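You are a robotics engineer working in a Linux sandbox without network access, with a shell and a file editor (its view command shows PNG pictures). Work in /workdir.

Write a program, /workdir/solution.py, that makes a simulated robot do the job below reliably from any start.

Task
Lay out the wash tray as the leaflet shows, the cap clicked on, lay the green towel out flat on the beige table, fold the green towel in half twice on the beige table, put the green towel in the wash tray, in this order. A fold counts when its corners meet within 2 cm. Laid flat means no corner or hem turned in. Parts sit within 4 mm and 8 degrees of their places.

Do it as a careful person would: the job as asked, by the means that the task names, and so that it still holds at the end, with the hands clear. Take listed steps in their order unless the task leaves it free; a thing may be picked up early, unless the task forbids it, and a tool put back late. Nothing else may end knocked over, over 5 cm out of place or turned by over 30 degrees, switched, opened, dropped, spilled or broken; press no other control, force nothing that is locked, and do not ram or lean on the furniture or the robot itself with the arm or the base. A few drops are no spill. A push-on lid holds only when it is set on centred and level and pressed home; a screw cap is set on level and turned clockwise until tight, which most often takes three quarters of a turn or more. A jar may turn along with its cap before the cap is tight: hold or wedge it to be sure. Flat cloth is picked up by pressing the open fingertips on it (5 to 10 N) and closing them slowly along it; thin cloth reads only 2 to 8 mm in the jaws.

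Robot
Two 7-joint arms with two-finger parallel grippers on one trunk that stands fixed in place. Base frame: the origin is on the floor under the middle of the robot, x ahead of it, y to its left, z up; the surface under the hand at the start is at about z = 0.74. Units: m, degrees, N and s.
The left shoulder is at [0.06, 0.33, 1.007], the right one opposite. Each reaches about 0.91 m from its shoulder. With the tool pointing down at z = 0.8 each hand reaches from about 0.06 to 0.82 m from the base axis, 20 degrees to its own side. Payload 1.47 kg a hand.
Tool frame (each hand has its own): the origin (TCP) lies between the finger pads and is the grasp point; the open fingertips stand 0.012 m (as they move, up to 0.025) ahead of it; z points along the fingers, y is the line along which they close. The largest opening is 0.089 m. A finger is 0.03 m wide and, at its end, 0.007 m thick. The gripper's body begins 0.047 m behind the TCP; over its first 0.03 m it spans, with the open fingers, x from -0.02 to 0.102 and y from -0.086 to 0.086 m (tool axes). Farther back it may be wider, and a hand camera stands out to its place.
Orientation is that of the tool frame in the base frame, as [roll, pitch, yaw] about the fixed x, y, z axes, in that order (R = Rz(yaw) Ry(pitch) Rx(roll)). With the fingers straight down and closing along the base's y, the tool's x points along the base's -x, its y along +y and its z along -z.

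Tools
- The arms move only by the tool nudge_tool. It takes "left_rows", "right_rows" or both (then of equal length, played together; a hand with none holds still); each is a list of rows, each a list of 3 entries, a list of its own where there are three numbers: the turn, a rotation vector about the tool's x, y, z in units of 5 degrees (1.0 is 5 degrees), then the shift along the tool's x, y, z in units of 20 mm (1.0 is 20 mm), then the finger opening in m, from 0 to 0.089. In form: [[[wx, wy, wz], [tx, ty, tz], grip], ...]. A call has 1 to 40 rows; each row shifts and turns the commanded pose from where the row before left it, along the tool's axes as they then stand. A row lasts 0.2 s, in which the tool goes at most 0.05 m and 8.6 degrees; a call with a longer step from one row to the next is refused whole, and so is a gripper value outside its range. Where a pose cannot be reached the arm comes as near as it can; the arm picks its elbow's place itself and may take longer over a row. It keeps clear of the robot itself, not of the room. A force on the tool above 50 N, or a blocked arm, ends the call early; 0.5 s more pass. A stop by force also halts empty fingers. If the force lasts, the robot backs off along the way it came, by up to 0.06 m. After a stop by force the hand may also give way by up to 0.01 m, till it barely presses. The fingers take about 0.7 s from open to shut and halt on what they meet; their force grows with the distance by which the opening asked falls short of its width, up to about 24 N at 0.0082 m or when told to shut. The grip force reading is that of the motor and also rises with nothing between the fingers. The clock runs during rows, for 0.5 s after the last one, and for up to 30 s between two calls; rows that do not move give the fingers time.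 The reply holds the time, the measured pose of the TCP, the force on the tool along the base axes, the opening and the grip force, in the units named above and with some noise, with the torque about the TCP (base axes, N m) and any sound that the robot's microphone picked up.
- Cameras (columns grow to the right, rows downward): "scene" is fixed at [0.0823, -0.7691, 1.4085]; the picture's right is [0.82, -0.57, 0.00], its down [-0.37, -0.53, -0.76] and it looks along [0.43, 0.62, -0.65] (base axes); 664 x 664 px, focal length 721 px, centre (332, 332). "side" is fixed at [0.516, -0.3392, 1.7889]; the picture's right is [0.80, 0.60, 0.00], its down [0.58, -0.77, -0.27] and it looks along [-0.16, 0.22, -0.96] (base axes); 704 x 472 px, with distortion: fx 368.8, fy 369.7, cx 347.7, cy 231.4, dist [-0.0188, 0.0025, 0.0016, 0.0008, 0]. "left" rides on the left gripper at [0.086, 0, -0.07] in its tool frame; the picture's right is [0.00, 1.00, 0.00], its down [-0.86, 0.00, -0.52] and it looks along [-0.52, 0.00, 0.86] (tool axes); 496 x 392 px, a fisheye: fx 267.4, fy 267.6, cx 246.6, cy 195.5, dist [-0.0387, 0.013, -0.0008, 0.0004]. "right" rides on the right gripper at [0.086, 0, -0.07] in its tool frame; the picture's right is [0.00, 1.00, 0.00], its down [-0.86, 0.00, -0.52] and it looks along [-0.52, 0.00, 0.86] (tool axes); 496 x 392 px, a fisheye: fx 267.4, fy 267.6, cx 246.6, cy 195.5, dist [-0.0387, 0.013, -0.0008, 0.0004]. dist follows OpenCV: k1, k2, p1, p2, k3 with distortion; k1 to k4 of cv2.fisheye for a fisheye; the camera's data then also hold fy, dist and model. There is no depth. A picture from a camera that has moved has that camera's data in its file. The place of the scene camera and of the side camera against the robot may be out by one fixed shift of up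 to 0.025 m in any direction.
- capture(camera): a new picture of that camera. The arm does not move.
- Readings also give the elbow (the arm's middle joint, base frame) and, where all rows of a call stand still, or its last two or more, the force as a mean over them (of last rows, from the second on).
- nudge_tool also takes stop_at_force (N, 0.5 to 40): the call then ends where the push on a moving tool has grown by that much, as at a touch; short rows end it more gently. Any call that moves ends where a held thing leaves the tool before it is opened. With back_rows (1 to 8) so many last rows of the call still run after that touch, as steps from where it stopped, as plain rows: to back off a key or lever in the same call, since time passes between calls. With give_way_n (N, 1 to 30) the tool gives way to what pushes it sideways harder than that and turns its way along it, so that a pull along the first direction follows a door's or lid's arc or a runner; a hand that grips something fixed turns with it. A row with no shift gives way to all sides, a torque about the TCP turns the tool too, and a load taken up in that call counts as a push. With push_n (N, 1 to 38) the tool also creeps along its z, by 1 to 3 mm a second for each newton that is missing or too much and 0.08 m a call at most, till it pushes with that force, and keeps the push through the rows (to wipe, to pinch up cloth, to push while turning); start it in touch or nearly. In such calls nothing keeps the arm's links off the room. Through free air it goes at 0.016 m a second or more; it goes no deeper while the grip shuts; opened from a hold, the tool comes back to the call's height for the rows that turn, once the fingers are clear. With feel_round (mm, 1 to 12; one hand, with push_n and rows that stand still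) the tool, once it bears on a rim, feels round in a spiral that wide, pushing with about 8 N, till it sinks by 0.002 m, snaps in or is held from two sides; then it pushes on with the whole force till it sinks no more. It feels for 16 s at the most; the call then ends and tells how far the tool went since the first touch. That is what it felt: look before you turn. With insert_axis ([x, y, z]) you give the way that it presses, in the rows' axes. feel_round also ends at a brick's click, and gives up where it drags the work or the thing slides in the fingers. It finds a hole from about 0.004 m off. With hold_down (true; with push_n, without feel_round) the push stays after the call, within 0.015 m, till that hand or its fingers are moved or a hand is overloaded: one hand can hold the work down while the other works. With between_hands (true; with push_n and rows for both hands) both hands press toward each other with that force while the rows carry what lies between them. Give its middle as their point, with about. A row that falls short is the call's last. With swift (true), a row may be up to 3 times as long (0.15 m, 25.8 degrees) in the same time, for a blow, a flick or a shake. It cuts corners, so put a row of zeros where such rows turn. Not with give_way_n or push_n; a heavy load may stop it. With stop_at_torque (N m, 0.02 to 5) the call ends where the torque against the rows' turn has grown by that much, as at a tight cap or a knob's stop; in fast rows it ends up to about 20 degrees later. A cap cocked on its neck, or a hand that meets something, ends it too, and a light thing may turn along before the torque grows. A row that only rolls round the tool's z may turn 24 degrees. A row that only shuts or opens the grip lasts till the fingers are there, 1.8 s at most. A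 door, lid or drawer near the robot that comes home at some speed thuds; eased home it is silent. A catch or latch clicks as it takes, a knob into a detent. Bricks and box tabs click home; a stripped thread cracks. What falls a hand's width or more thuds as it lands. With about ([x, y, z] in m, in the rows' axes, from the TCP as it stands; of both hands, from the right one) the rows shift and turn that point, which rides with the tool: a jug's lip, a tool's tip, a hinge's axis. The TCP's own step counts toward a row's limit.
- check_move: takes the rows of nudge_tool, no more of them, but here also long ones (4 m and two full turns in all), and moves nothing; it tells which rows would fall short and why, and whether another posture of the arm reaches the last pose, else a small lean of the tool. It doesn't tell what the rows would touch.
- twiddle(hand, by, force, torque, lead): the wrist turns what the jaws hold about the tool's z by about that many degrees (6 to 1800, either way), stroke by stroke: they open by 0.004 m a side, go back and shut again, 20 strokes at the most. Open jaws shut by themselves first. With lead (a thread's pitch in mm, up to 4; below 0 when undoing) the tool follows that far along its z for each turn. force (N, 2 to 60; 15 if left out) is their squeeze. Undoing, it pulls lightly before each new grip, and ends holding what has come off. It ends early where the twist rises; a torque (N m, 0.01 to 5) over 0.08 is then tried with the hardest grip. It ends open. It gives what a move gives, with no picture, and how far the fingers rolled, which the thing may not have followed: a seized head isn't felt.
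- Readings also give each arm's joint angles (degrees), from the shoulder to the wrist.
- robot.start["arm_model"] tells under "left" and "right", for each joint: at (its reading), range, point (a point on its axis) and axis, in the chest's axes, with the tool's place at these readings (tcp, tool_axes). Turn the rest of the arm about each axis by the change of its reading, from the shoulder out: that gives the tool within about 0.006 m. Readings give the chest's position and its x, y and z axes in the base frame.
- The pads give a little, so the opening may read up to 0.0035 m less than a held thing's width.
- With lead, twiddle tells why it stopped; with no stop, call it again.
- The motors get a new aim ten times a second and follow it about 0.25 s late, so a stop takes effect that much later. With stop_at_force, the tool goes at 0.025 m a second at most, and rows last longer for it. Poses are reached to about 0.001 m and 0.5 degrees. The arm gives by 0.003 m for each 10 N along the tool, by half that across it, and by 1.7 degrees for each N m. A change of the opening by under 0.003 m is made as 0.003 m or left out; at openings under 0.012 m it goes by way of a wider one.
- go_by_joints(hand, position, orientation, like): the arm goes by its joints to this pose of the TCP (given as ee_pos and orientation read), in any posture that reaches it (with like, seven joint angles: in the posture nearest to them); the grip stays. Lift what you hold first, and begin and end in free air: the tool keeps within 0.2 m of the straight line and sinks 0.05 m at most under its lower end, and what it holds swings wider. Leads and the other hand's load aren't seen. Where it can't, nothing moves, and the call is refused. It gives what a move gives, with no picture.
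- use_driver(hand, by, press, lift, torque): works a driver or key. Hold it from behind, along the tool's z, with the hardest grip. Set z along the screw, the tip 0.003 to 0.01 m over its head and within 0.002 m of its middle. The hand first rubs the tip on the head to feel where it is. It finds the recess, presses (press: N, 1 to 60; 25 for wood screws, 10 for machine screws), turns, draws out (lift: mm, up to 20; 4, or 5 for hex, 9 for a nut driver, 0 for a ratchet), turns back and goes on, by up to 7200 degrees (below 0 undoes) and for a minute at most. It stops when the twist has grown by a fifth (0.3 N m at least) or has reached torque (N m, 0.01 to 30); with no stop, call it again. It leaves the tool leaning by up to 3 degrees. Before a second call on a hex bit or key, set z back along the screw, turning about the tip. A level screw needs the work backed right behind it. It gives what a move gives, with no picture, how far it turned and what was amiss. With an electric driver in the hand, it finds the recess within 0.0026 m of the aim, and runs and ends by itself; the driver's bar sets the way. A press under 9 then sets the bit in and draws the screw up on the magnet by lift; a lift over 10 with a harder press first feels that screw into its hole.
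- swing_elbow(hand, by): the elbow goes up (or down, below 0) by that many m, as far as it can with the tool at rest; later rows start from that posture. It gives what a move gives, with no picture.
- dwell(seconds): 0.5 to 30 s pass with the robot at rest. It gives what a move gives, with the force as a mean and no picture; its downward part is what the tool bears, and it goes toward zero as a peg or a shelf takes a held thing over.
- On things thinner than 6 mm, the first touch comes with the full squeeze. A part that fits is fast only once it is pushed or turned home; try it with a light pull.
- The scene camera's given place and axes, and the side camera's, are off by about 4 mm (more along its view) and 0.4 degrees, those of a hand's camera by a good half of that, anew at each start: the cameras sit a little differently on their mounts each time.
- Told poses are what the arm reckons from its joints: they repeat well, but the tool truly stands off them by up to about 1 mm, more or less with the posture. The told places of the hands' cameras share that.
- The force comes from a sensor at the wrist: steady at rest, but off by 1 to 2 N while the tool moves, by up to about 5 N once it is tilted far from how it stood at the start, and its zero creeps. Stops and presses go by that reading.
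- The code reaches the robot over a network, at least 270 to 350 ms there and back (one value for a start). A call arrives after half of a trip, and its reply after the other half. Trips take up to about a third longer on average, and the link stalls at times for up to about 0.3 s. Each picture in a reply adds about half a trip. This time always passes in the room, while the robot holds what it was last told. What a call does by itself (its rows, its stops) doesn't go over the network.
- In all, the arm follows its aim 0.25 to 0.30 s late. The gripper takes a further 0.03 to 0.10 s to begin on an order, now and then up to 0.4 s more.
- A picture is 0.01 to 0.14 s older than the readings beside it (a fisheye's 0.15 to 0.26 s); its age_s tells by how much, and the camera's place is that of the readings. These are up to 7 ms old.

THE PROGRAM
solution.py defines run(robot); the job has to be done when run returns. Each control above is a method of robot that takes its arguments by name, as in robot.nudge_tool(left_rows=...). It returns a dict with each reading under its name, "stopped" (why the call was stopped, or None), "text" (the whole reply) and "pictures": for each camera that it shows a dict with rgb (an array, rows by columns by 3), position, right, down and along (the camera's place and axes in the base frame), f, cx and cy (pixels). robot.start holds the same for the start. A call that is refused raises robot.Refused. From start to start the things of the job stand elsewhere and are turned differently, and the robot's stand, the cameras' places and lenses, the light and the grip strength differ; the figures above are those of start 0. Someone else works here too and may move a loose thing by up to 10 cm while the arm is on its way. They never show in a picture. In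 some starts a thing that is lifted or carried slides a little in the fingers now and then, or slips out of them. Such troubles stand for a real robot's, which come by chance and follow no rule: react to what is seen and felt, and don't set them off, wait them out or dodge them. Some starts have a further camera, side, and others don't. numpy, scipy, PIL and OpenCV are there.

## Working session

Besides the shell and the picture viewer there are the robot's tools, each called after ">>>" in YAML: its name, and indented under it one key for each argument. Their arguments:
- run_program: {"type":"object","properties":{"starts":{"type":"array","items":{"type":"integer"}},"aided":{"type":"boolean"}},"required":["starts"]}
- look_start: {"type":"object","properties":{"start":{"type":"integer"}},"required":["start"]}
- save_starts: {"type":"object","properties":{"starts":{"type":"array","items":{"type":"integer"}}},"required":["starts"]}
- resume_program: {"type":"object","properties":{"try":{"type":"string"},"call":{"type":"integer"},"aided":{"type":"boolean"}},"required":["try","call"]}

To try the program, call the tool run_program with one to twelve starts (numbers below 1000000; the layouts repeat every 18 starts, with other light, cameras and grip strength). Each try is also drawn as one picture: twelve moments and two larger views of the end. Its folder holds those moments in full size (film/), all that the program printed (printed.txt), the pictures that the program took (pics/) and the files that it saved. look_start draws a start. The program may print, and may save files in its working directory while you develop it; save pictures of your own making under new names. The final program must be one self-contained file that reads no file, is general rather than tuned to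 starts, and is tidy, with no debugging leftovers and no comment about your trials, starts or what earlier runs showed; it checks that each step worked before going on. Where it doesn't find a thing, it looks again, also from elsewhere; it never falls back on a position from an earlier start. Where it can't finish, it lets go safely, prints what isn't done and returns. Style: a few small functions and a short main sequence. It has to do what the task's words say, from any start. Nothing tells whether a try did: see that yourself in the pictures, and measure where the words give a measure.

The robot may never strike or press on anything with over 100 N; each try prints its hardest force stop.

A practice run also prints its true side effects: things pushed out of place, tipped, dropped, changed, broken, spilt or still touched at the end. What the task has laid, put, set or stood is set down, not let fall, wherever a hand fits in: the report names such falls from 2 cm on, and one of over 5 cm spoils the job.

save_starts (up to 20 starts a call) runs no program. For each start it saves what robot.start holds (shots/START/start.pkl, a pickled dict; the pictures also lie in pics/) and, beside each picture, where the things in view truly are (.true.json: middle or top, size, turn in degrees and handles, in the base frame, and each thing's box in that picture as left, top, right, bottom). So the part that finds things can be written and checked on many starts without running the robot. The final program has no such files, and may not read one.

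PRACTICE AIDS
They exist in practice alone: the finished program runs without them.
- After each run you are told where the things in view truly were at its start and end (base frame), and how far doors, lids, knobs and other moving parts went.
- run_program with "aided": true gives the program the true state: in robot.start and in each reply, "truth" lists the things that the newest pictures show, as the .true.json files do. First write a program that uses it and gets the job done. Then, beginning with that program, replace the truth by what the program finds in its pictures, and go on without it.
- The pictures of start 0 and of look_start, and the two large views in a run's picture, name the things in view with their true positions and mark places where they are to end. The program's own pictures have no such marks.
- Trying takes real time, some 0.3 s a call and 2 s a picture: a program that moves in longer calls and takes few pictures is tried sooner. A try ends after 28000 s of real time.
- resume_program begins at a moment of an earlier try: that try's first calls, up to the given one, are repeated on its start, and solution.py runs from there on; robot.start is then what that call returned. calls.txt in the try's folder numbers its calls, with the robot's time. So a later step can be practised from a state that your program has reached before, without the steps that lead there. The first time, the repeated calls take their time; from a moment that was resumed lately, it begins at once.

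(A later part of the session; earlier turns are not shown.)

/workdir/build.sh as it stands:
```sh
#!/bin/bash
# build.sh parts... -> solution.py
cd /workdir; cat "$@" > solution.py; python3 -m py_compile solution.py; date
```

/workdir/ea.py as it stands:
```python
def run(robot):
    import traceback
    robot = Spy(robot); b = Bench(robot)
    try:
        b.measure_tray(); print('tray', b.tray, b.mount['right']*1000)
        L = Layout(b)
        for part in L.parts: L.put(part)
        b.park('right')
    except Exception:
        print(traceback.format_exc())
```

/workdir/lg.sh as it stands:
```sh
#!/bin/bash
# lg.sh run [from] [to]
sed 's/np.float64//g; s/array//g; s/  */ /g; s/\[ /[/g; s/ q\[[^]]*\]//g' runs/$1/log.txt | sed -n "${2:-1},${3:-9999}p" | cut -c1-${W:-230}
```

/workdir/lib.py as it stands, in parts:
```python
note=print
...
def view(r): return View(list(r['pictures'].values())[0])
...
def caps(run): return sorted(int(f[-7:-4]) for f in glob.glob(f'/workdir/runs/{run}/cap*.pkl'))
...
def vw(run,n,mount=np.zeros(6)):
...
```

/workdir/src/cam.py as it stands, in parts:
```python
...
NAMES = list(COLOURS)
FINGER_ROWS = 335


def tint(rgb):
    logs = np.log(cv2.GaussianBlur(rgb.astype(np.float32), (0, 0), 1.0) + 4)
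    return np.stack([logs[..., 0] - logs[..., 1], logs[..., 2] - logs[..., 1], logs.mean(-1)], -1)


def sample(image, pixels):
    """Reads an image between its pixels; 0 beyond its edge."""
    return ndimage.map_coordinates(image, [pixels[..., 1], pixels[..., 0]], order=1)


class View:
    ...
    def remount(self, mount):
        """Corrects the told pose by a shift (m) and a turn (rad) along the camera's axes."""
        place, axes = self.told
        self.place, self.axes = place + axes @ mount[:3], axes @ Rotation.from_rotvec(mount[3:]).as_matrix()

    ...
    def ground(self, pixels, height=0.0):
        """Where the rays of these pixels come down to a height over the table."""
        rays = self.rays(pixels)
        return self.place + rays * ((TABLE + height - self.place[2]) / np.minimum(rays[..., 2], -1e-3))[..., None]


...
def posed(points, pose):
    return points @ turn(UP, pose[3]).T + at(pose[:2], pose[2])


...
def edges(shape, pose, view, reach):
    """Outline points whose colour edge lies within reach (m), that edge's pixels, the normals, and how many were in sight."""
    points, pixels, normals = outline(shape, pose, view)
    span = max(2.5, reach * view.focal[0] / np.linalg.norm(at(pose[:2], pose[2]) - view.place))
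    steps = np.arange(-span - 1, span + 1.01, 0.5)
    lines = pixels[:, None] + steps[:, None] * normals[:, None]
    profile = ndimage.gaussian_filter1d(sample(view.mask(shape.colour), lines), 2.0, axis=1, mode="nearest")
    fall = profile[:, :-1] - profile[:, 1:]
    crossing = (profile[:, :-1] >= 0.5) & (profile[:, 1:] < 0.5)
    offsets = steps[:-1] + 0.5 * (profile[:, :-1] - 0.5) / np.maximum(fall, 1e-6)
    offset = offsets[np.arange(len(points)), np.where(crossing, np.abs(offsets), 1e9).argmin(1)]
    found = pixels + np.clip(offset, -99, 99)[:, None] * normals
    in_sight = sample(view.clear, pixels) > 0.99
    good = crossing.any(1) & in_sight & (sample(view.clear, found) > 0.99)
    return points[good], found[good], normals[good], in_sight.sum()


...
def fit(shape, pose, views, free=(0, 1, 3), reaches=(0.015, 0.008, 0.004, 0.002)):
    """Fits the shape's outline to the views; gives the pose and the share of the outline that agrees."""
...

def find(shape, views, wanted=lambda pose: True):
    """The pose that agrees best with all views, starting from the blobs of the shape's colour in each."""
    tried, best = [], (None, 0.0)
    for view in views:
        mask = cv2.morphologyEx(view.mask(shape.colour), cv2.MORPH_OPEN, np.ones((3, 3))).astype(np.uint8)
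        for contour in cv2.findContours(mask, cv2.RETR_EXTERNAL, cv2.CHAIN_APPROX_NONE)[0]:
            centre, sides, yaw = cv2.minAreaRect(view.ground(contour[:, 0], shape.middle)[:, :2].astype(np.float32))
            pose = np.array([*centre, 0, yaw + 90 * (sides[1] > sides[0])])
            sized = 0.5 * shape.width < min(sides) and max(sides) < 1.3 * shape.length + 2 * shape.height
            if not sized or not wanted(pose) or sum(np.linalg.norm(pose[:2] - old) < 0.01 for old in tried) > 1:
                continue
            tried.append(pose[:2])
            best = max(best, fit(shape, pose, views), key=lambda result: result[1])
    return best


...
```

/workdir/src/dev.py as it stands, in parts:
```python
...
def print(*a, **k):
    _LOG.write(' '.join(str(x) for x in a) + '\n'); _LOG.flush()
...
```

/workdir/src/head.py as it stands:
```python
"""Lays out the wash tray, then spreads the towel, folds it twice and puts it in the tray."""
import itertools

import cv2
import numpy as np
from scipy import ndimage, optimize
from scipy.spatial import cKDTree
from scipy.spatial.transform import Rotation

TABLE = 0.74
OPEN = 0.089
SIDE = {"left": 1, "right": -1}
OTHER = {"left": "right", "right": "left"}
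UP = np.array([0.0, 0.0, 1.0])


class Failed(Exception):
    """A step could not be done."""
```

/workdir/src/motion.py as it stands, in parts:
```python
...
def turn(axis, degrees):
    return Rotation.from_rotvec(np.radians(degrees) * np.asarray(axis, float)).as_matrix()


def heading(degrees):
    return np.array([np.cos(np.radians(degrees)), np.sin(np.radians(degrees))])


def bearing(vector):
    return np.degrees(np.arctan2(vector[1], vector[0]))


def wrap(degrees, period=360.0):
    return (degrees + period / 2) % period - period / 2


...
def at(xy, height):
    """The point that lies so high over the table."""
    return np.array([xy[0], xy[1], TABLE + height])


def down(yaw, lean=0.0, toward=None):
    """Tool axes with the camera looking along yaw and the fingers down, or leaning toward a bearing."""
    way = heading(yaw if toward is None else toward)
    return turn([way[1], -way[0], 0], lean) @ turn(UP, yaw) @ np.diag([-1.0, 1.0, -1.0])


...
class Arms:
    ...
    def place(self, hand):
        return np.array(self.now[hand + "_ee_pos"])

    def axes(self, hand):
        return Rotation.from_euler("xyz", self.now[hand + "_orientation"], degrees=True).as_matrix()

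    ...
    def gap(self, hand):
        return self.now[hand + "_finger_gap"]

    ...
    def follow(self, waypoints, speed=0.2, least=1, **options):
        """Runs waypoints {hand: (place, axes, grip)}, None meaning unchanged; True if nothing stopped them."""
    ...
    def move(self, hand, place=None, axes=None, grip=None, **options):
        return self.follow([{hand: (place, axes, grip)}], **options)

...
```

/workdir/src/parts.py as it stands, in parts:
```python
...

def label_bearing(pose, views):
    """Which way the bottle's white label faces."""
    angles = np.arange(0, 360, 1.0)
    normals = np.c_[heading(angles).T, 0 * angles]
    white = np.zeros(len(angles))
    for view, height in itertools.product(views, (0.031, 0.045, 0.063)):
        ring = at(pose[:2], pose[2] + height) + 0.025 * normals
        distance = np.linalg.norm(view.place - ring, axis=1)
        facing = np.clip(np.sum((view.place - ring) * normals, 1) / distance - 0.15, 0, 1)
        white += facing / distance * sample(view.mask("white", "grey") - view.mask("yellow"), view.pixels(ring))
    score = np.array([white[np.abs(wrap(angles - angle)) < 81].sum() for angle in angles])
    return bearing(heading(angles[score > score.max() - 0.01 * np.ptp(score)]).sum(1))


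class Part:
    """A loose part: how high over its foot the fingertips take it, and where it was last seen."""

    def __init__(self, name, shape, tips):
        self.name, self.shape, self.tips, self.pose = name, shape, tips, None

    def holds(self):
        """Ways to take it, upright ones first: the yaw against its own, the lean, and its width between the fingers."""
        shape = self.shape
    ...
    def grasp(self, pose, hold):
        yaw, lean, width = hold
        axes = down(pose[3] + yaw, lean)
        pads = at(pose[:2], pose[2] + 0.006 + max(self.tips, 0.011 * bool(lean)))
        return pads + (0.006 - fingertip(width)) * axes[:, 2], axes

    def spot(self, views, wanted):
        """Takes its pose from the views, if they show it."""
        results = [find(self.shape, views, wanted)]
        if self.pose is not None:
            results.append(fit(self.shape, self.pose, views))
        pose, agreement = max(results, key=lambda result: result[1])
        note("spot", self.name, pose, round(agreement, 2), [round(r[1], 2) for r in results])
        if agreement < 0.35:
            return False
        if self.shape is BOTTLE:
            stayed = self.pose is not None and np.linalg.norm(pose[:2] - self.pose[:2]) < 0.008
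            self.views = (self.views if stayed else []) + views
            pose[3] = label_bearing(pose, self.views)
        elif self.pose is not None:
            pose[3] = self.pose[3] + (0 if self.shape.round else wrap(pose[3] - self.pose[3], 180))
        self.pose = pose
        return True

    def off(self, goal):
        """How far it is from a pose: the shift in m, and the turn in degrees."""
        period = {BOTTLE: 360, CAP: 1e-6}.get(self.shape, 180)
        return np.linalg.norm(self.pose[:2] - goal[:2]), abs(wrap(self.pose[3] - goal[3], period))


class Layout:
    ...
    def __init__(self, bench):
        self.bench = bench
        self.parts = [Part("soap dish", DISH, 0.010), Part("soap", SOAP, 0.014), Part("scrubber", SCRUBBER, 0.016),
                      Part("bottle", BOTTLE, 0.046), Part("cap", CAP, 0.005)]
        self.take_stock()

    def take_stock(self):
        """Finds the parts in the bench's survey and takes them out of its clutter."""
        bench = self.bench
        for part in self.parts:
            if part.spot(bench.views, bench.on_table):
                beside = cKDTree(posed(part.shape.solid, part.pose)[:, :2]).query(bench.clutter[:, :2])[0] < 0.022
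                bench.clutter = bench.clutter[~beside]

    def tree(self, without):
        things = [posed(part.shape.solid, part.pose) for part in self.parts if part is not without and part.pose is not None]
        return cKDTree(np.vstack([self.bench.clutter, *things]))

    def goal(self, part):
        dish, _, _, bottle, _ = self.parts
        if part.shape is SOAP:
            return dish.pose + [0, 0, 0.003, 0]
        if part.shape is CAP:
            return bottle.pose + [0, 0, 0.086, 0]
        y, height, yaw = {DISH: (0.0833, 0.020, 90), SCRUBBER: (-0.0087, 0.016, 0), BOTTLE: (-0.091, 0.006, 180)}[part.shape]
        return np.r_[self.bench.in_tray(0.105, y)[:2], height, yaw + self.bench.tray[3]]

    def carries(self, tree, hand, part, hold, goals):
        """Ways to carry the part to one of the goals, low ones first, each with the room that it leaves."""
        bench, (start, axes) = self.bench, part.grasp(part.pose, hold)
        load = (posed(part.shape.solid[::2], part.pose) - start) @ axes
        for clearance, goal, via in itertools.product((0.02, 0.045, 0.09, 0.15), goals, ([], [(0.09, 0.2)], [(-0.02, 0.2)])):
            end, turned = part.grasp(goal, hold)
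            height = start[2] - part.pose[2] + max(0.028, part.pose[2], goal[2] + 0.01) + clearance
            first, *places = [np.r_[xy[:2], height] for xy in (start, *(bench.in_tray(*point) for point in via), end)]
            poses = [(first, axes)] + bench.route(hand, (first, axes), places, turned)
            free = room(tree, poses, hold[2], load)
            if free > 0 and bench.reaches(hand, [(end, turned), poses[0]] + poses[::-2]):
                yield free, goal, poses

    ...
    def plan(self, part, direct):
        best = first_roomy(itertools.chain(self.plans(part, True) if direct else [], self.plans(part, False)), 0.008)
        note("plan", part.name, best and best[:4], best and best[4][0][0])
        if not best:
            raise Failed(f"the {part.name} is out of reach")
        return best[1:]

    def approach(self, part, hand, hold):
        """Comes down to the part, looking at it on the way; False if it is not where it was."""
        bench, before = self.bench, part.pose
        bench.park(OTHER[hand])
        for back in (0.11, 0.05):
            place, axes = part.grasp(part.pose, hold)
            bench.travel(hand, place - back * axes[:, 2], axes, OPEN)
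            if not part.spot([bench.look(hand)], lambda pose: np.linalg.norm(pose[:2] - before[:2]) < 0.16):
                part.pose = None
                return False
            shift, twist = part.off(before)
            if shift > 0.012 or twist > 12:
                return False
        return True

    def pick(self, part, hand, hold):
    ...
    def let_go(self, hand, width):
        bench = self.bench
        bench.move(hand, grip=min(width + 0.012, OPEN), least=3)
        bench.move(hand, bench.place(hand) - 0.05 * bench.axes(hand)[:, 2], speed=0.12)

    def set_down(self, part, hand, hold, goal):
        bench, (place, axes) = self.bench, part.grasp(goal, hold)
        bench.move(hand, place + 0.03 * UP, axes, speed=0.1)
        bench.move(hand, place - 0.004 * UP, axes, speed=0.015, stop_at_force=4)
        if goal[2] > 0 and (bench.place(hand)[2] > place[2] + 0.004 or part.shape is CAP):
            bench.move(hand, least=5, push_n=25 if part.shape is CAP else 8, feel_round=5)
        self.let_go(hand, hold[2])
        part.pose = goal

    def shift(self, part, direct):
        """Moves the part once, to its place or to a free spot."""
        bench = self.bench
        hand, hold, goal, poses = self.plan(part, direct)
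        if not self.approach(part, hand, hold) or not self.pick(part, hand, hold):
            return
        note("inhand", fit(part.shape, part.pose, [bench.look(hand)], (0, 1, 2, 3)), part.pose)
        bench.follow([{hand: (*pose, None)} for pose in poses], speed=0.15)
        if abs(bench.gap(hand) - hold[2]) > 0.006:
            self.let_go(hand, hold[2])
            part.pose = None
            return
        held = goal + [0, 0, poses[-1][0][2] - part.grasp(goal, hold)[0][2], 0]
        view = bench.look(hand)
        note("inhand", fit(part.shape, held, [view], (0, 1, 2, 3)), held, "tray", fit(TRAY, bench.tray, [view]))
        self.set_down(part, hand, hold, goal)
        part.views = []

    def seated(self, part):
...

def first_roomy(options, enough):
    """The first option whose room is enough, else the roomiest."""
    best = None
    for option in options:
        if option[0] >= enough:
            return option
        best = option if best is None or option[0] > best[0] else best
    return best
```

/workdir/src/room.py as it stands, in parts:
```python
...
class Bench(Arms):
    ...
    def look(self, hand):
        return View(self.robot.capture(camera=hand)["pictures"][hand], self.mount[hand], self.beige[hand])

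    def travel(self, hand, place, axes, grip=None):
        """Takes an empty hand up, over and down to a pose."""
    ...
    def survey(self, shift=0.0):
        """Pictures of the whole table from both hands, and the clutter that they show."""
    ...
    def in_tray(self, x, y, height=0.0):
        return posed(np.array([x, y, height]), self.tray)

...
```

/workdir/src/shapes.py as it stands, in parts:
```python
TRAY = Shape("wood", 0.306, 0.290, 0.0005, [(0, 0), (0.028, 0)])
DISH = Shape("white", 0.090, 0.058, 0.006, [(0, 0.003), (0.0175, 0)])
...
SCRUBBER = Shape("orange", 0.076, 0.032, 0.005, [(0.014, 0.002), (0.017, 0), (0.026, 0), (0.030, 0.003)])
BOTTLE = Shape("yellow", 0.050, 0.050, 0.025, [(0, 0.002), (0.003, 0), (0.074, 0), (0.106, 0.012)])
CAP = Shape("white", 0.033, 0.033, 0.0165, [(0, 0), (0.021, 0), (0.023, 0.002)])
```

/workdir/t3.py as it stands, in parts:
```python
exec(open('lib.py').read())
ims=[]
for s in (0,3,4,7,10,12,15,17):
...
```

View /workdir/v/a.png

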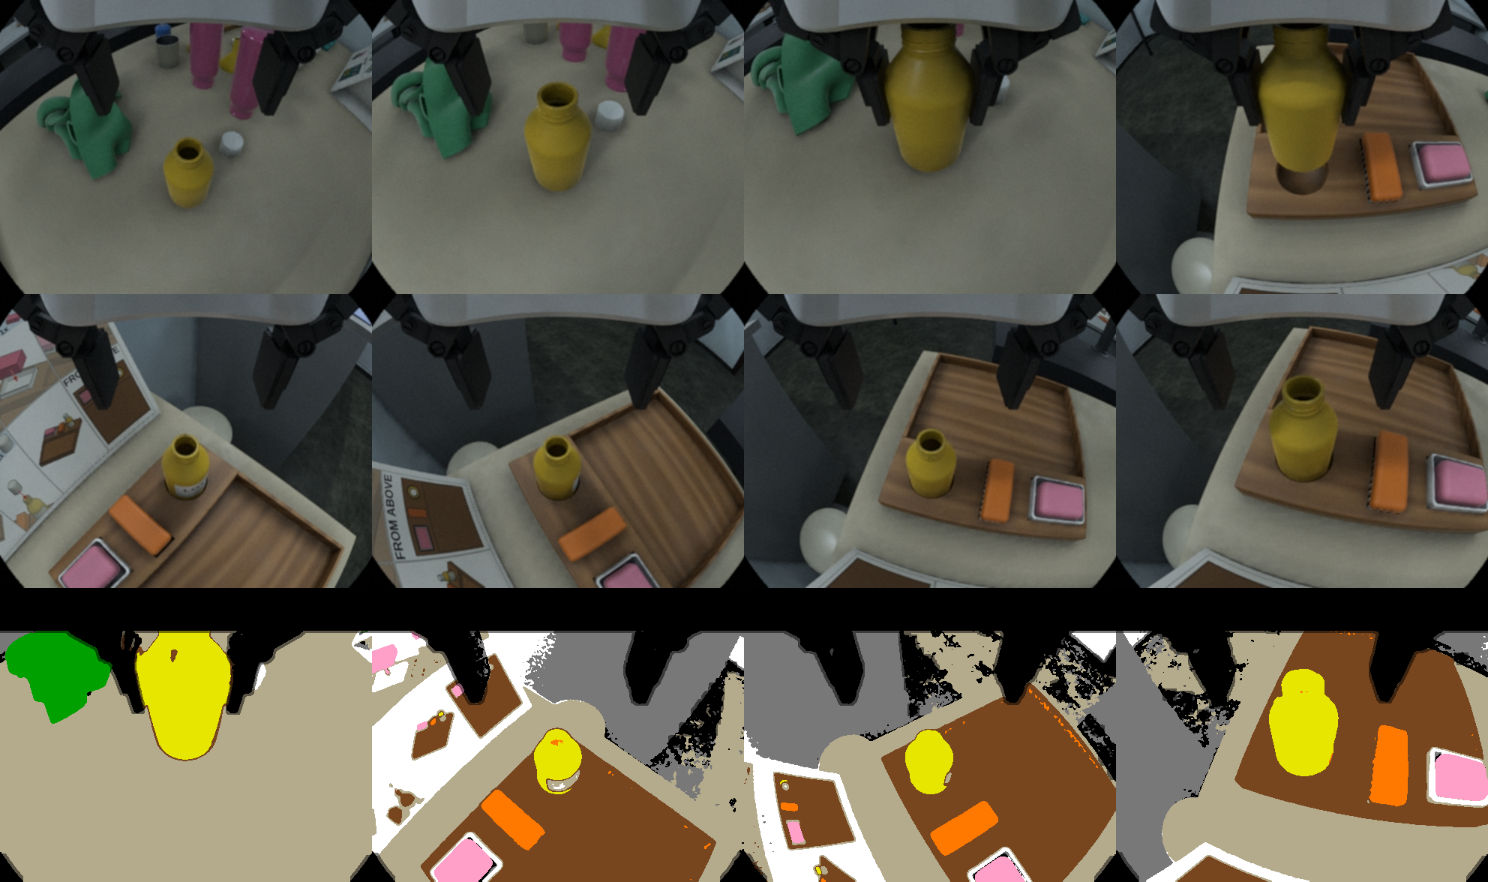

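```bash
cd /workdir && python3 - <<'E'
s=open('src/cam.py').read()
s=s.replace('''    in_sight = sample(view.clear, pixels) > 0.99
''','''    in_sight = (sample(view.clear, pixels) > 0.99) & ((pose[2] < 0.007) | (pose[2] + points[:, 2] > DECK))
''').replace('FINGER_ROWS = 335\n','FINGER_ROWS = 335\n')
s=s.replace('def find(shape, views, wanted=lambda pose: True):','def find(shape, views, wanted=lambda pose: True, height=0.0):')
s=s.replace("view.ground(contour[:, 0], shape.middle)","view.ground(contour[:, 0], height + shape.middle)").replace("pose = np.array([*centre, 0, yaw","pose = np.array([*centre, height, yaw")
open('src/cam.py','w').write(s)
s=open('src/head.py').read()
s=s.replace("OPEN = 0.089\n","DECK = 0.028\nBAY = 0.006\nOPEN = 0.089\n")
open('src/head.py','w').write(s)

s=open('src/parts.py').read()
a=s.index('def label_bearing'); b=s.index('class Part')
s=s[:a]+'''def label_signs(pose, view):
    """For each degree round the bottle, how surely a view shows its white label (above 0) or its yellow wall."""
    pose, normals = fit(BOTTLE, pose, [view], reaches=(0.004, 0.002))[0], np.c_[heading(np.arange(360)).T, np.zeros(360)]
    ring = at(pose[:2], pose[2]) + 0.025 * normals + np.linspace(0.04, 0.062, 5)[:, None, None] * UP
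    distance, pixels = np.linalg.norm(view.place - ring, axis=-1), view.pixels(ring)
    facing = np.clip(np.sum((view.place - ring) * normals, -1) / distance - 0.2, 0, 1) * sample(view.clear, pixels)
    return np.sum((facing / distance) ** 2 * np.clip(4 * sample(view.tint[..., 1], pixels) + 1.4, -1, 1), 0)


def label_bearing(signs):
    score = ndimage.uniform_filter1d(signs, 161, mode="wrap")
    return bearing(heading(np.flatnonzero(score > score.max() - 0.002 * np.ptp(score))).sum(1))


'''+s[b:]
a=s.index('    def spot(self'); b=s.index('    def off(self')
s=s[:a]+'''    def spot(self, views, wanted, heights=(0.0,)):
        """Takes its pose from the views, if they show it."""
        results = [] if self.pose is None else [fit(self.shape, self.pose, views)]
        for height in heights:
            if not any(agreement > 0.7 for _, agreement in results):
                results.append(find(self.shape, views, wanted, height))
        pose, agreement = max(results, key=lambda result: result[1])
        if agreement < 0.35:
            note("spot", self.name, "NOT FOUND", results)
            return False
        if self.shape is BOTTLE:
            stayed = self.pose is not None and np.linalg.norm(pose[:2] - self.pose[:2]) < 0.008
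            self.signs = stayed * self.signs + sum(label_signs(pose, view) for view in views)
            pose[3] = label_bearing(self.signs)
        elif self.pose is not None:
            pose[3] = self.pose[3] + (0 if self.shape.round else wrap(pose[3] - self.pose[3], 180))
        note("spot", self.name, pose, round(agreement, 2))
        self.pose = pose
        return True

'''+s[b:]
s=s.replace("self.name, self.shape, self.tips, self.pose = name, shape, tips, None","self.name, self.shape, self.tips, self.pose, self.signs = name, shape, tips, None, 0.0")
s=s.replace("        part.views = []\n","")
a=s.index('    def take_stock'); b=s.index('    def tree(self')
s=s[:a]+'''    def take_stock(self):
        """Finds the parts that are not yet placed in the bench's survey, and takes all parts out of its clutter."""
        bench = self.bench
        for part in self.parts:
            if part in self.placed or part.spot(bench.views, bench.on_table, (0.0, BAY, DECK)):
                beside = cKDTree(posed(part.shape.solid, part.pose)[:, :2]).query(bench.clutter[:, :2])[0] < 0.022
                bench.clutter = bench.clutter[~beside]

'''+s[b:]
s=s.replace("        self.bench = bench\n","        self.bench, self.placed = bench, []\n")
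s=s.replace("dish.pose + [0, 0, 0.003, 0]","dish.pose + [0, 0, 0.004, 0]")
s=s.replace("{DISH: (0.0833, 0.020, 90), SCRUBBER: (-0.0087, 0.016, 0), BOTTLE: (-0.091, 0.006, 180)}","{DISH: (0.085, 0.020, 90), SCRUBBER: (-0.008, 0.018, 0), BOTTLE: (-0.0905, 0.008, 180)}").replace("in_tray(0.105, y)","in_tray(0.1055, y)").replace("max(0.028, part.pose[2]","max(DECK, part.pose[2]")
s=s.replace("lambda pose: np.linalg.norm(pose[:2] - before[:2]) < 0.16):","lambda pose: np.linalg.norm(pose[:2] - before[:2]) < 0.16, [before[2]]):")
a=s.index('    def set_down'); b=s.index('def first_roomy')
s=s[:a]+'''    def set_down(self, part, hand, hold, goal, slide):
        """Lowers the part till it bears, and works it in where it has met a rim."""
        bench, (place, axes) = self.bench, part.grasp(goal - slide, hold)
        bench.move(hand, place + 0.03 * UP, axes, speed=0.1)
        bench.move(hand, place - 0.006 * UP, axes, speed=0.015, stop_at_force=4)
        push = 30 if part.shape is CAP else 10
        for options in ({}, {"feel_round": 4}):
            if goal[2] > 0 and bench.place(hand)[2] > place[2] + 0.003:
                bench.move(hand, least=8, push_n=push, **options)
        self.let_go(hand, hold[2])
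        part.pose, part.signs = goal, 0.0

    def in_hand(self, part, hand, hold):
        """How far from its intended seat in the fingers the camera shows the part, as a change of its pose."""
        bench = self.bench
        yaw = bearing([bench.axes(hand)[1, 1], -bench.axes(hand)[0, 1]]) - hold[0]
        meant = np.r_[bench.place(hand) - part.grasp(np.array([0, 0, 0, yaw]), hold)[0], yaw]
        seen, agreement = fit(part.shape, meant, [bench.look(hand)], (0, 1, 2, 3))
        note("inhand", meant, seen - meant, round(agreement, 2))
        return (seen - meant) * (agreement > 0.3), yaw

    def shift(self, part, direct):
        """Moves the part once, to its place or to a free spot."""
        bench = self.bench
        hand, hold, goal, poses = self.plan(part, direct)
        if not self.approach(part, hand, hold) or not self.pick(part, hand, hold):
            return
        before, first_yaw = self.in_hand(part, hand, hold)
        bench.follow([{hand: (*pose, None)} for pose in poses], speed=0.15)
        if abs(bench.gap(hand) - hold[2]) > 0.006:
            self.let_go(hand, hold[2])
            part.pose = None
            return
        after, last_yaw = self.in_hand(part, hand, hold)
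        slide = after - np.r_[turn(UP, last_yaw - first_yaw) @ before[:3], before[3]]
        note("slide", slide)
        self.set_down(part, hand, hold, goal, slide * (np.abs(slide) > [0.003, 0.003, 0.0015, 3]))

    def seated(self, part):
        """Looks at the tray and the part from two sides and tells whether the part sits in its place."""
        bench, goal, views = self.bench, self.goal(part), []
        if part.off(goal)[0] > 0.02:
            return False
        for yaw in (-55, 55):
            if bench.travel("right", at(goal[:2] - 0.07 * heading(yaw), 0.16), down(yaw), OPEN):
                views.append(bench.look("right"))
        tray, agreement = fit(TRAY, bench.tray, views)
        note("tray", tray, agreement)
        bench.tray = tray if agreement > 0.3 else bench.tray
        if not part.spot(views, lambda pose: True, ()):
            part.pose = None
            return False
        shift, twist = part.off(self.goal(part))
        rise = fit(part.shape, part.pose, views, (0, 1, 2, 3))[0][2] - goal[2]
        note("seated", part.name, shift, twist, rise)
        return shift < 0.003 and twist < 5 and rise < 0.003

    def put(self, part):
        for _ in range(12):
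            if part.pose is None:
                self.bench.survey()
                self.take_stock()
            elif self.seated(part):
                return self.placed.append(part)
            elif part.pose is not None:
                self.shift(part, True)
        raise Failed(f"the {part.name} is not in its place")


'''+s[b:]
open('src/parts.py','w').write(s)
E
cat > t4.py <<'E'
exec(open('lib.py').read())
import re
for s in (7,10):
    run=f'007_start{s}'; log=open(f'runs/{run}/log.txt').read()
    m=np.array([float(x) for x in re.search(r'tray \[.*?\] \[(.*?)\]',log).group(1).split()])/1000
    for n in caps(run):
        v=vw(run,n); 
        if v.hand=='right': v.remount(m)
        t=v.truth.get('yellow lotion bottle')
        if not t or np.linalg.norm(v.place-t['centre'])>0.3 or n<120: continue
        p=np.array([*t['centre'][:2],t['centre'][2]-.793,0]); q,a=fit(BOTTLE,p,[v]); sg=label_signs(q,v)
        print(n,v.hand,t['centre'],((q-p)*1000)[:2].round(1),round(a,2),'cam az',round(wrap(bearing(v.place-t['centre'])-t['yaw']+90)),'label err',round(wrap(label_bearing(sg)-t['yaw']+90)),sg.clip(0).sum().round(),sg.clip(None,0).sum().round())
E
python3 t4.py
```

```text
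143 left [0.68, 0.238, 0.793] [-1.6 -3.4] 0.64 cam az -158 label err 20 0.0 -26.0
145 left [0.68, 0.238, 0.793] [-2.3 -2.4] 0.45 cam az -150 label err 30 0.0 -472.0
150 left [0.682, 0.234, 0.793] [ 3.1 -1.5] 0.37 cam az -157 label err 22 0.0 -3712.0
152 left [0.637, -0.01, 0.84] [ 2.2 -1.8] 0.41 cam az -157 label err 22 0.0 -3783.0
161 right [0.636, -0.01, 0.793] [0.4 0.5] 0.72 cam az -177 label err 4 0.0 -46.0
163 right [0.636, -0.01, 0.793] [ 2.1 -0.1] 0.8 cam az -177 label err 3 0.0 -532.0
168 right [0.636, -0.009, 0.793] [ 2.1 -0.2] 0.58 cam az -177 label err 4 0.0 -3466.0
170 right [0.601, -0.33, 0.867] [ 0.3 -0.4] 0.49 cam az -177 label err 4 0.0 -3205.0
178 right [0.602, -0.33, 0.801] [-0.2  0.6] 0.95 cam az -46 label err -45 25.0 -0.0
182 right [0.602, -0.33, 0.801] [ 0.2 -0.3] 0.93 cam az -115 label err 64 0.0 -22.0
184 right [0.602, -0.33, 0.801] [ 0.1 -0.3] 0.91 cam az -119 label err 61 0.0 -40.0
186 right [0.602, -0.33, 0.801] [-0.7 -1. ] 0.72 cam az -123 label err 56 0.0 -458.0
191 right [0.602, -0.33, 0.801] [0. 0.] 0.0 cam az -121 label err 0 38.0 -3195.0
193 right [0.604, -0.33, 0.842] [ 1.  -0.4] 0.36 cam az -122 label err -2 44.0 -3060.0
201 right [0.604, -0.33, 0.801] [0.  0.4] 0.86 cam az 10 label err 10 30.0 0.0
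205 right [0.604, -0.33, 0.801] [0.1 0.1] 0.96 cam az -59 label err -2 17.0 -0.0
209 right [0.604, -0.33, 0.801] [-1.9 -1.8] 0.88 cam az -92 label err 2 5.0 -38.0
213 right [0.604, -0.33, 0.801] [-0.4  0.3] 0.86 cam az 10 label err 10 33.0 0.0
217 right [0.604, -0.33, 0.801] [ 0.2 -0.2] 0.96 cam az -59 label err -2 18.0 -1.0
221 right [0.604, -0.33, 0.801] [-0.6  0.9] 0.95 cam az -173 label err 7 0.0 -49.0
223 right [0.604, -0.33, 0.801] [-1.4  0.8] 0.76 cam az 180 label err 0 0.0 -431.0
122 right [0.635, 0.049, 0.793] [-0.1  0.9] 0.88 cam az 175 label err -6 0.0 -39.0
124 right [0.635, 0.049, 0.793] [-0.6  1.3] 0.76 cam az 176 label err -5 0.0 -531.0
129 right [0.635, 0.049, 0.793] [-2.2  1.1] 0.47 cam az 177 label err -3 0.0 -3321.0
131 right [0.55, -0.53, 0.867] [0.7 0.6] 0.44 cam az 178 label err -2 0.0 -3116.0
139 right [0.551, -0.531, 0.801] [-0.3  2.5] 0.91 cam az -54 label err -2 31.0 -0.0
143 right [0.551, -0.531, 0.801] [0.8 1.6] 0.91 cam az -122 label err 58 0.0 -27.0
147 right [0.551, -0.531, 0.801] [0.3 0.1] 0.9 cam az -168 label err 12 0.0 -54.0
149 right [0.551, -0.531, 0.801] [-0.1  0.7] 0.75 cam az -168 label err 12 0.0 -498.0
154 right [0.551, -0.531, 0.801] [4.1 0.8] 0.0 cam az -176 label err 4 0.0 -2845.0
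156 right [0.553, -0.53, 0.843] [1.6 0.7] 0.4 cam az -175 label err 4 0.0 -3014.0
164 right [0.554, -0.531, 0.801] [-0.6  2.8] 0.93 cam az -38 label err -38 39.0 0.0
168 right [0.554, -0.531, 0.801] [0.5 1.5] 0.95 cam az -107 label err 0 1.0 -26.0
172 right [0.554, -0.531, 0.801] [-0.1  0.7] 0.93 cam az -162 label err 17 0.0 -57.0
174 right [0.554, -0.531, 0.801] [0.5 0.9] 0.8 cam az -166 label err 14 0.0 -443.0
179 right [0.554, -0.531, 0.801] [3.9 0.5] 0.0 cam az -167 label err 13 0.0 -2813.0
181 right [0.554, -0.53, 0.842] [0.6 0.9] 0.44 cam az -166 label err 13 0.0 -3118.0
189 right [0.553, -0.531, 0.801] [-0.4  2.5] 0.91 cam az -36 label err -35 34.0 0.0
193 right [0.553, -0.531, 0.801] [0.2 1.7] 0.91 cam az -104 label err 0 1.0 -28.0
195 right [0.553, -0.531, 0.801] [-0.1  1.8] 0.89 cam az -114 label err 0 0.0 -52.0
197 right [0.553, -0.531, 0.801] [0.2 1. ] 0.77 cam az -119 label err 2 3.0 -477.0
202 right [0.553, -0.531, 0.801] [ -5.9 -11. ] 0.0 cam az -116 label err 66 0.0 -4442.0
204 right [0.553, -0.53, 0.843] [1.8 0.8] 0.37 cam az -116 label err -2 118.0 -2982.0
212 right [0.553, -0.53, 0.801] [-0.2  2.1] 0.88 cam az 13 label err 14 32.0 0.0
216 right [0.553, -0.53, 0.801] [0.2 1.7] 0.93 cam az -56 label err -2 24.0 -0.0
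220 right [0.553, -0.53, 0.801] [-1.3  2.4] 0.93 cam az -173 label err 7 0.0 -58.0
222 right [0.553, -0.53, 0.801] [-1.8  1.5] 0.79 cam az -179 label err 1 0.0 -464.0
227 right [0.552, -0.53, 0.801] [ 0.9 -2.6] 0.0 cam az -175 label err 5 0.0 -2848.0
229 right [0.553, -0.53, 0.842] [2.1 0.3] 0.43 cam az -175 label err 6 0.0 -2917.0
```

```bash
cd /workdir && sed -i 's|np.sum((facing / distance) \*\* 2 \* np.clip|np.sum(facing ** 2 / distance * np.clip|; s|0.002 \* np.ptp(score)|1e-4 * np.ptp(score)|' src/parts.py && python3 t3.py | sed 's/np.float64//g; s/array//g' | grep bottle | cut -c1-60
./build.sh src/{head,motion,cam,shapes,room,parts,dev}.py ea.py
```

```text
  bottle    [-1.6 -0.7] -18 [0.631, 0.252] ((0.01), 'left', 
  bottle    [0.  1.3] 4 [0.758, 0.059] ((0.062), 'left', (20
  bottle    [ 0.9 -1.3] -6 [0.757, 0.058] ((0.025), 'left', 
  bottle    [ 1.2 -1.1] -7 [0.68, 0.238] ((0.067), 'left', (
  bottle    [-2.   0.4] 3 [0.635, 0.049] ((0.023), 'right', 
  bottle    [0.4 0.5] -4 [0.675, 0.171] ((0.053), 'left', (2
  bottle    [ 1.7 -1.2] -4 [0.713, 0.164] ((0.067), 'left', 
  bottle    [-2.   0.4] 6 [0.744, 0.092] ((0.037), 'left', (
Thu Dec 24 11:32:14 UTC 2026
```

>>> run_program:
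  starts: [1,2,4,5,6,7]
  aided: true

```text
start 1: the program ran to its end; ended at 826 s after 391 calls; force stops 0; side effects: none; picture: runs/008_start1/film.png
truly, at the start (base frame, m): white soap dish middle [0.642, 0.023, 0.749], turned 74.0 degrees; pink soap middle [0.459, -0.102, 0.753], turned 81.0 degrees; orange hand scrubber middle [0.56, 0.141, 0.755], turned -57.0 degrees; yellow lotion bottle middle [0.648, 0.251, 0.793], turned 127.0 degrees; white push cap middle [0.715, 0.157, 0.751], turned 91.0 degrees; green towel middle [0.351, 0.096, 0.763], its own corners [[0.359, 0.08, 0.743], [0.294, -0.009, 0.751], [0.319, 0.169, 0.762], [0.471, 0.053, 0.743]], 25% lying open; beige table top [0.547, 0.233, 0.74], turned 90.0 degrees; wash tray top [0.351, -0.34, 0.746], turned 90.0 degrees; pink fridge bottle middle [0.445, 0.31, 0.815], turned 90.0 degrees; pink fridge bottle middle [0.54, 0.31, 0.815], turned 90.0 degrees; pink fridge bottle middle [0.54, 0.4, 0.815], turned 90.0 degrees; steel brush cup middle [0.35, 0.3, 0.77], turned -90.0 degrees; wash tray middle [0.395, -0.34, 0.754], turned -90.0 degrees; small yellow funnel middle [0.445, 0.4, 0.775], turned 90.0 degrees; small yellow funnel middle [0.35, 0.39, 0.775], turned 90.0 degrees; short bottle brush middle [0.272, 0.345, 0.806], turned -90.0 degrees
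truly, at the end (base frame, m): white soap dish middle [0.504, -0.255, 0.769], turned 91.0 degrees; pink soap middle [0.504, -0.256, 0.777], turned 91.0 degrees; orange hand scrubber middle [0.507, -0.349, 0.773], turned -89.0 degrees; yellow lotion bottle middle [0.507, -0.43, 0.801], turned -88.0 degrees; white push cap middle [0.513, -0.432, 0.865], turned 75.0 degrees; green towel middle [0.351, 0.096, 0.763], its own corners [[0.359, 0.08, 0.743], [0.294, -0.009, 0.751], [0.319, 0.169, 0.762], [0.471, 0.053, 0.743]], 25% lying open; beige table top [0.547, 0.233, 0.74], turned 90.0 degrees; wash tray top [0.355, -0.342, 0.746], turned 91.0 degrees; pink fridge bottle middle [0.445, 0.31, 0.815], turned 90.0 degrees; pink fridge bottle middle [0.54, 0.4, 0.815], turned 90.0 degrees; black funnel peg middle [0.295, 0.475, 0.795], turned -90.0 degrees; short bottle brush middle [0.272, 0.345, 0.806], turned -90.0 degrees; small yellow funnel middle [0.35, 0.39, 0.775], turned 90.0 degrees; pink fridge bottle middle [0.54, 0.31, 0.815], turned 90.0 degrees; small yellow funnel middle [0.445, 0.4, 0.775], turned 90.0 degrees; steel brush cup middle [0.35, 0.3, 0.77], turned -90.0 degrees

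start 2: the program ran to its end; ended at 641 s after 302 calls; force stops 0; side effects: none; picture: runs/008_start2/film.png
truly, at the start (base frame, m): white soap dish middle [0.517, -0.094, 0.749], turned 129.0 degrees; pink soap middle [0.63, -0.05, 0.753], turned -67.0 degrees; orange hand scrubber middle [0.719, 0.065, 0.755], turned -66.0 degrees; yellow lotion bottle middle [0.665, 0.193, 0.793], turned -108.0 degrees; white push cap middle [0.628, -0.159, 0.751], turned -112.0 degrees; green towel middle [0.395, 0.036, 0.763], its own corners [[0.404, 0.023, 0.743], [0.356, -0.074, 0.751], [0.348, 0.12, 0.743], [0.509, -0.004, 0.744]], 24% lying open; beige table top [0.547, 0.183, 0.74], turned 90.0 degrees; wash tray top [0.351, -0.39, 0.746], turned 90.0 degrees; pink fridge bottle middle [0.445, 0.26, 0.815], turned 90.0 degrees; pink fridge bottle middle [0.54, 0.26, 0.815], turned 90.0 degrees; steel brush cup middle [0.35, 0.25, 0.77], turned -90.0 degrees; pink fridge bottle middle [0.54, 0.35, 0.815], turned 90.0 degrees; small yellow funnel middle [0.445, 0.35, 0.775], turned 90.0 degrees; short bottle brush middle [0.272, 0.295, 0.806], turned -90.0 degrees; small yellow funnel middle [0.35, 0.34, 0.775], turned 90.0 degrees; wash tray middle [0.395, -0.39, 0.754], turned -90.0 degrees
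truly, at the end (base frame, m): white soap dish middle [0.502, -0.304, 0.769], turned 90.0 degrees; pink soap middle [0.502, -0.305, 0.777], turned -90.0 degrees; orange hand scrubber middle [0.503, -0.399, 0.773], turned 90.0 degrees; yellow lotion bottle middle [0.503, -0.48, 0.801], turned -92.0 degrees; white push cap middle [0.653, -0.455, 0.751], turned 98.0 degrees; green towel middle [0.395, 0.036, 0.763], its own corners [[0.404, 0.023, 0.743], [0.356, -0.074, 0.751], [0.348, 0.12, 0.743], [0.509, -0.004, 0.744]], 24% lying open; beige table top [0.547, 0.183, 0.74], turned 90.0 degrees; wash tray top [0.352, -0.39, 0.746], turned 90.0 degrees; pink fridge bottle middle [0.445, 0.26, 0.815], turned 90.0 degrees; black funnel peg middle [0.295, 0.425, 0.795], turned -90.0 degrees; pink fridge bottle middle [0.54, 0.35, 0.815], turned 90.0 degrees; black funnel peg middle [0.295, 0.48, 0.795], turned -90.0 degrees; small yellow funnel middle [0.35, 0.34, 0.775], turned 90.0 degrees; short bottle brush middle [0.272, 0.295, 0.806], turned -90.0 degrees; white bottle peg middle [0.295, 0.54, 0.803], turned -90.0 degrees; small yellow funnel middle [0.445, 0.35, 0.775], turned 90.0 degrees

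start 4: the program ran to its end; ended at 600 s after 322 calls; force stops 0; side effects: none; picture: runs/008_start4/film.png
truly, at the start (base frame, m): white soap dish middle [0.57, -0.219, 0.749], turned 161.0 degrees; pink soap middle [0.862, -0.022, 0.753], turned -93.0 degrees; orange hand scrubber middle [0.654, 0.01, 0.755], turned -104.0 degrees; yellow lotion bottle middle [0.757, 0.058, 0.793], turned 47.0 degrees; white push cap middle [0.711, -0.078, 0.751], turned -62.0 degrees; green towel middle [0.445, -0.024, 0.761], its own corners [[0.448, -0.047, 0.743], [0.383, -0.134, 0.751], [0.428, 0.036, 0.743], [0.564, -0.083, 0.749]], 27% lying open; beige table top [0.647, 0.133, 0.74], turned 90.0 degrees; wash tray top [0.451, -0.44, 0.746], turned 90.0 degrees; wash tray middle [0.495, -0.44, 0.754], turned -90.0 degrees; pink fridge bottle middle [0.545, 0.21, 0.815], turned 90.0 degrees; short bottle brush middle [0.372, 0.245, 0.806], turned -90.0 degrees; steel brush cup middle [0.45, 0.2, 0.77], turned -90.0 degrees; small yellow funnel middle [0.45, 0.29, 0.775], turned 90.0 degrees; pink fridge bottle middle [0.64, 0.21, 0.815], turned 90.0 degrees; black funnel peg middle [0.395, 0.375, 0.795], turned -90.0 degrees; small yellow funnel middle [0.545, 0.3, 0.775], turned 90.0 degrees
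truly, at the end (base frame, m): white soap dish middle [0.604, -0.356, 0.769], turned 91.0 degrees; pink soap middle [0.607, -0.356, 0.777], turned -89.0 degrees; orange hand scrubber middle [0.607, -0.449, 0.773], turned -90.0 degrees; yellow lotion bottle middle [0.607, -0.531, 0.801], turned -96.0 degrees; white push cap middle [0.38, -0.536, 0.762], turned -57.0 degrees; green towel middle [0.445, -0.024, 0.761], its own corners [[0.448, -0.047, 0.743], [0.383, -0.134, 0.751], [0.428, 0.036, 0.743], [0.564, -0.083, 0.749]], 27% lying open; beige table top [0.647, 0.133, 0.74], turned 90.0 degrees; wash tray top [0.455, -0.442, 0.746], turned 91.0 degrees; wash tray middle [0.499, -0.441, 0.754], turned -89.0 degrees; black funnel peg middle [0.395, 0.375, 0.795], turned -90.0 degrees; black funnel peg middle [0.395, 0.43, 0.795], turned -90.0 degrees; white bottle peg middle [0.395, 0.49, 0.803], turned -90.0 degrees; white bottle peg middle [0.395, 0.555, 0.803], turned -90.0 degrees; short bottle brush middle [0.372, 0.245, 0.806], turned -90.0 degrees; peg strip middle [0.395, 0.5, 0.75], turned -90.0 degrees; small yellow funnel middle [0.45, 0.29, 0.775], turned 90.0 degrees

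start 5: the program ran to its end; ended at 708 s after 319 calls; force stops 0; side effects: none; picture: runs/008_start5/film.png
truly, at the start (base frame, m): white soap dish middle [0.514, -0.004, 0.749], turned 155.0 degrees; pink soap middle [0.809, 0.139, 0.753], turned -98.0 degrees; orange hand scrubber middle [0.633, -0.016, 0.755], turned -154.0 degrees; yellow lotion bottle middle [0.67, 0.114, 0.793], turned 104.0 degrees; white push cap middle [0.659, 0.302, 0.751], turned 119.0 degrees; green towel middle [0.511, 0.214, 0.764], its own corners [[0.502, 0.199, 0.743], [0.429, 0.133, 0.751], [0.525, 0.322, 0.743], [0.598, 0.139, 0.747]], 24% lying open; beige table top [0.648, 0.332, 0.74], turned 90.0 degrees; wash tray top [0.451, -0.24, 0.746], turned 90.0 degrees; pink fridge bottle middle [0.545, 0.41, 0.815], turned 90.0 degrees; pink fridge bottle middle [0.64, 0.41, 0.815], turned 90.0 degrees; steel brush cup middle [0.45, 0.4, 0.77], turned -90.0 degrees; short bottle brush middle [0.372, 0.445, 0.806], turned -90.0 degrees; pink fridge bottle middle [0.64, 0.5, 0.815], turned 90.0 degrees; small yellow funnel middle [0.45, 0.49, 0.775], turned 90.0 degrees; small yellow funnel middle [0.545, 0.5, 0.775], turned 90.0 degrees; black funnel peg middle [0.395, 0.575, 0.795], turned -90.0 degrees
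truly, at the end (base frame, m): white soap dish middle [0.603, -0.153, 0.769], turned 91.0 degrees; pink soap middle [0.602, -0.154, 0.777], turned -89.0 degrees; orange hand scrubber middle [0.608, -0.247, 0.773], turned -89.0 degrees; yellow lotion bottle middle [0.609, -0.329, 0.801], turned -86.0 degrees; white push cap middle [0.54, -0.303, 0.763], turned 92.0 degrees; green towel middle [0.511, 0.214, 0.764], its own corners [[0.502, 0.199, 0.743], [0.429, 0.133, 0.751], [0.525, 0.322, 0.743], [0.598, 0.139, 0.747]], 24% lying open; beige table top [0.648, 0.332, 0.74], turned 90.0 degrees; wash tray top [0.456, -0.242, 0.746], turned 91.0 degrees; short bottle brush middle [0.372, 0.445, 0.806], turned -90.0 degrees; pink fridge bottle middle [0.545, 0.41, 0.815], turned 90.0 degrees; steel brush cup middle [0.45, 0.4, 0.77], turned -90.0 degrees; small yellow funnel middle [0.45, 0.49, 0.775], turned 90.0 degrees; black funnel peg middle [0.395, 0.575, 0.795], turned -90.0 degrees; pink fridge bottle middle [0.64, 0.41, 0.815], turned 90.0 degrees; black funnel peg middle [0.395, 0.63, 0.795], turned -90.0 degrees; small yellow funnel middle [0.545, 0.5, 0.775], turned 90.0 degrees

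start 6: the program ran to its end; ended at 658 s after 297 calls; force stops 0; side effects: none; picture: runs/008_start6/film.png
truly, at the start (base frame, m): white soap dish middle [0.426, -0.109, 0.749], turned 92.0 degrees; pink soap middle [0.644, 0.076, 0.753], turned -88.0 degrees; orange hand scrubber middle [0.634, 0.272, 0.755], turned -44.0 degrees; yellow lotion bottle middle [0.532, 0.16, 0.793], turned -123.0 degrees; white push cap middle [0.753, 0.149, 0.751], turned 32.0 degrees; green towel middle [0.342, 0.091, 0.764], its own corners [[0.348, 0.079, 0.743], [0.287, -0.012, 0.75], [0.323, 0.163, 0.743], [0.471, 0.044, 0.745]], 24% lying open; beige table top [0.547, 0.233, 0.74], turned 90.0 degrees; wash tray top [0.351, -0.34, 0.746], turned 90.0 degrees; pink fridge bottle middle [0.445, 0.31, 0.815], turned 90.0 degrees; pink fridge bottle middle [0.54, 0.31, 0.815], turned 90.0 degrees; steel brush cup middle [0.35, 0.3, 0.77], turned -90.0 degrees; pink fridge bottle middle [0.54, 0.4, 0.815], turned 90.0 degrees; wash tray middle [0.395, -0.34, 0.754], turned -90.0 degrees; short bottle brush middle [0.272, 0.345, 0.806], turned -90.0 degrees; small yellow funnel middle [0.445, 0.4, 0.775], turned 90.0 degrees; small yellow funnel middle [0.35, 0.39, 0.775], turned 90.0 degrees
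truly, at the end (base frame, m): white soap dish middle [0.504, -0.257, 0.769], turned 90.0 degrees; pink soap middle [0.504, -0.258, 0.777], turned -90.0 degrees; orange hand scrubber middle [0.504, -0.35, 0.773], turned 89.0 degrees; yellow lotion bottle middle [0.502, -0.431, 0.801], turned -95.0 degrees; white push cap middle [0.505, -0.437, 0.865], turned 72.0 degrees; green towel middle [0.342, 0.091, 0.764], its own corners [[0.348, 0.079, 0.743], [0.287, -0.012, 0.75], [0.323, 0.163, 0.743], [0.471, 0.044, 0.745]], 24% lying open; beige table top [0.547, 0.233, 0.74], turned 90.0 degrees; wash tray top [0.353, -0.339, 0.746], turned 89.0 degrees; short bottle brush middle [0.272, 0.345, 0.806], turned -90.0 degrees; small yellow funnel middle [0.35, 0.39, 0.775], turned 90.0 degrees; steel brush cup middle [0.35, 0.3, 0.77], turned -90.0 degrees; black funnel peg middle [0.295, 0.475, 0.795], turned -90.0 degrees; pink fridge bottle middle [0.445, 0.31, 0.815], turned 90.0 degrees; black funnel peg middle [0.295, 0.53, 0.795], turned -90.0 degrees; small yellow funnel middle [0.445, 0.4, 0.775], turned 90.0 degrees; white bottle peg middle [0.295, 0.59, 0.803], turned -90.0 degrees

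start 7: the program ran to its end; ended at 800 s after 333 calls; force stops 0; side effects: none; picture: runs/008_start7/film.png
truly, at the start (base frame, m): white soap dish middle [0.632, 0.001, 0.749], turned -94.0 degrees; pink soap middle [0.657, 0.11, 0.753], turned 76.0 degrees; orange hand scrubber middle [0.783, 0.158, 0.755], turned 164.0 degrees; yellow lotion bottle middle [0.68, 0.238, 0.793], turned 89.0 degrees; white push cap middle [0.755, 0.363, 0.751], turned 0.0 degrees; green towel middle [0.418, 0.208, 0.763], its own corners [[0.423, 0.192, 0.743], [0.358, 0.104, 0.751], [0.387, 0.301, 0.743], [0.531, 0.151, 0.747]], 25% lying open; beige table top [0.647, 0.333, 0.74], turned 90.0 degrees; wash tray top [0.451, -0.24, 0.746], turned 90.0 degrees; pink fridge bottle middle [0.545, 0.41, 0.815], turned 90.0 degrees; steel brush cup middle [0.45, 0.4, 0.77], turned -90.0 degrees; short bottle brush middle [0.372, 0.445, 0.806], turned -90.0 degrees; pink fridge bottle middle [0.64, 0.41, 0.815], turned 90.0 degrees; small yellow funnel middle [0.45, 0.49, 0.775], turned 90.0 degrees; small yellow funnel middle [0.545, 0.5, 0.775], turned 90.0 degrees; pink fridge bottle middle [0.64, 0.5, 0.815], turned 90.0 degrees; black funnel peg middle [0.395, 0.575, 0.795], turned -90.0 degrees
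truly, at the end (base frame, m): white soap dish middle [0.604, -0.153, 0.769], turned -89.0 degrees; pink soap middle [0.603, -0.152, 0.777], turned 91.0 degrees; orange hand scrubber middle [0.606, -0.245, 0.773], turned -91.0 degrees; yellow lotion bottle middle [0.608, -0.328, 0.801], turned -94.0 degrees; white push cap middle [0.671, -0.296, 0.757], turned 94.0 degrees; green towel middle [0.418, 0.208, 0.763], its own corners [[0.423, 0.192, 0.743], [0.358, 0.104, 0.751], [0.387, 0.301, 0.743], [0.531, 0.151, 0.747]], 25% lying open; beige table top [0.647, 0.333, 0.74], turned 90.0 degrees; wash tray top [0.456, -0.241, 0.746], turned 91.0 degrees; wash tray middle [0.5, -0.24, 0.754], turned -89.0 degrees; wash tray leaflet middle [0.827, -0.189, 0.873], turned -93.0 degrees; short bottle brush middle [0.372, 0.445, 0.806], turned -90.0 degrees; pink fridge bottle middle [0.545, 0.41, 0.815], turned 90.0 degrees; steel brush cup middle [0.45, 0.4, 0.77], turned -90.0 degrees; small yellow funnel middle [0.45, 0.49, 0.775], turned 90.0 degrees; black funnel peg middle [0.395, 0.575, 0.795], turned -90.0 degrees; pink fridge bottle middle [0.64, 0.41, 0.815], turned 90.0 degrees
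```

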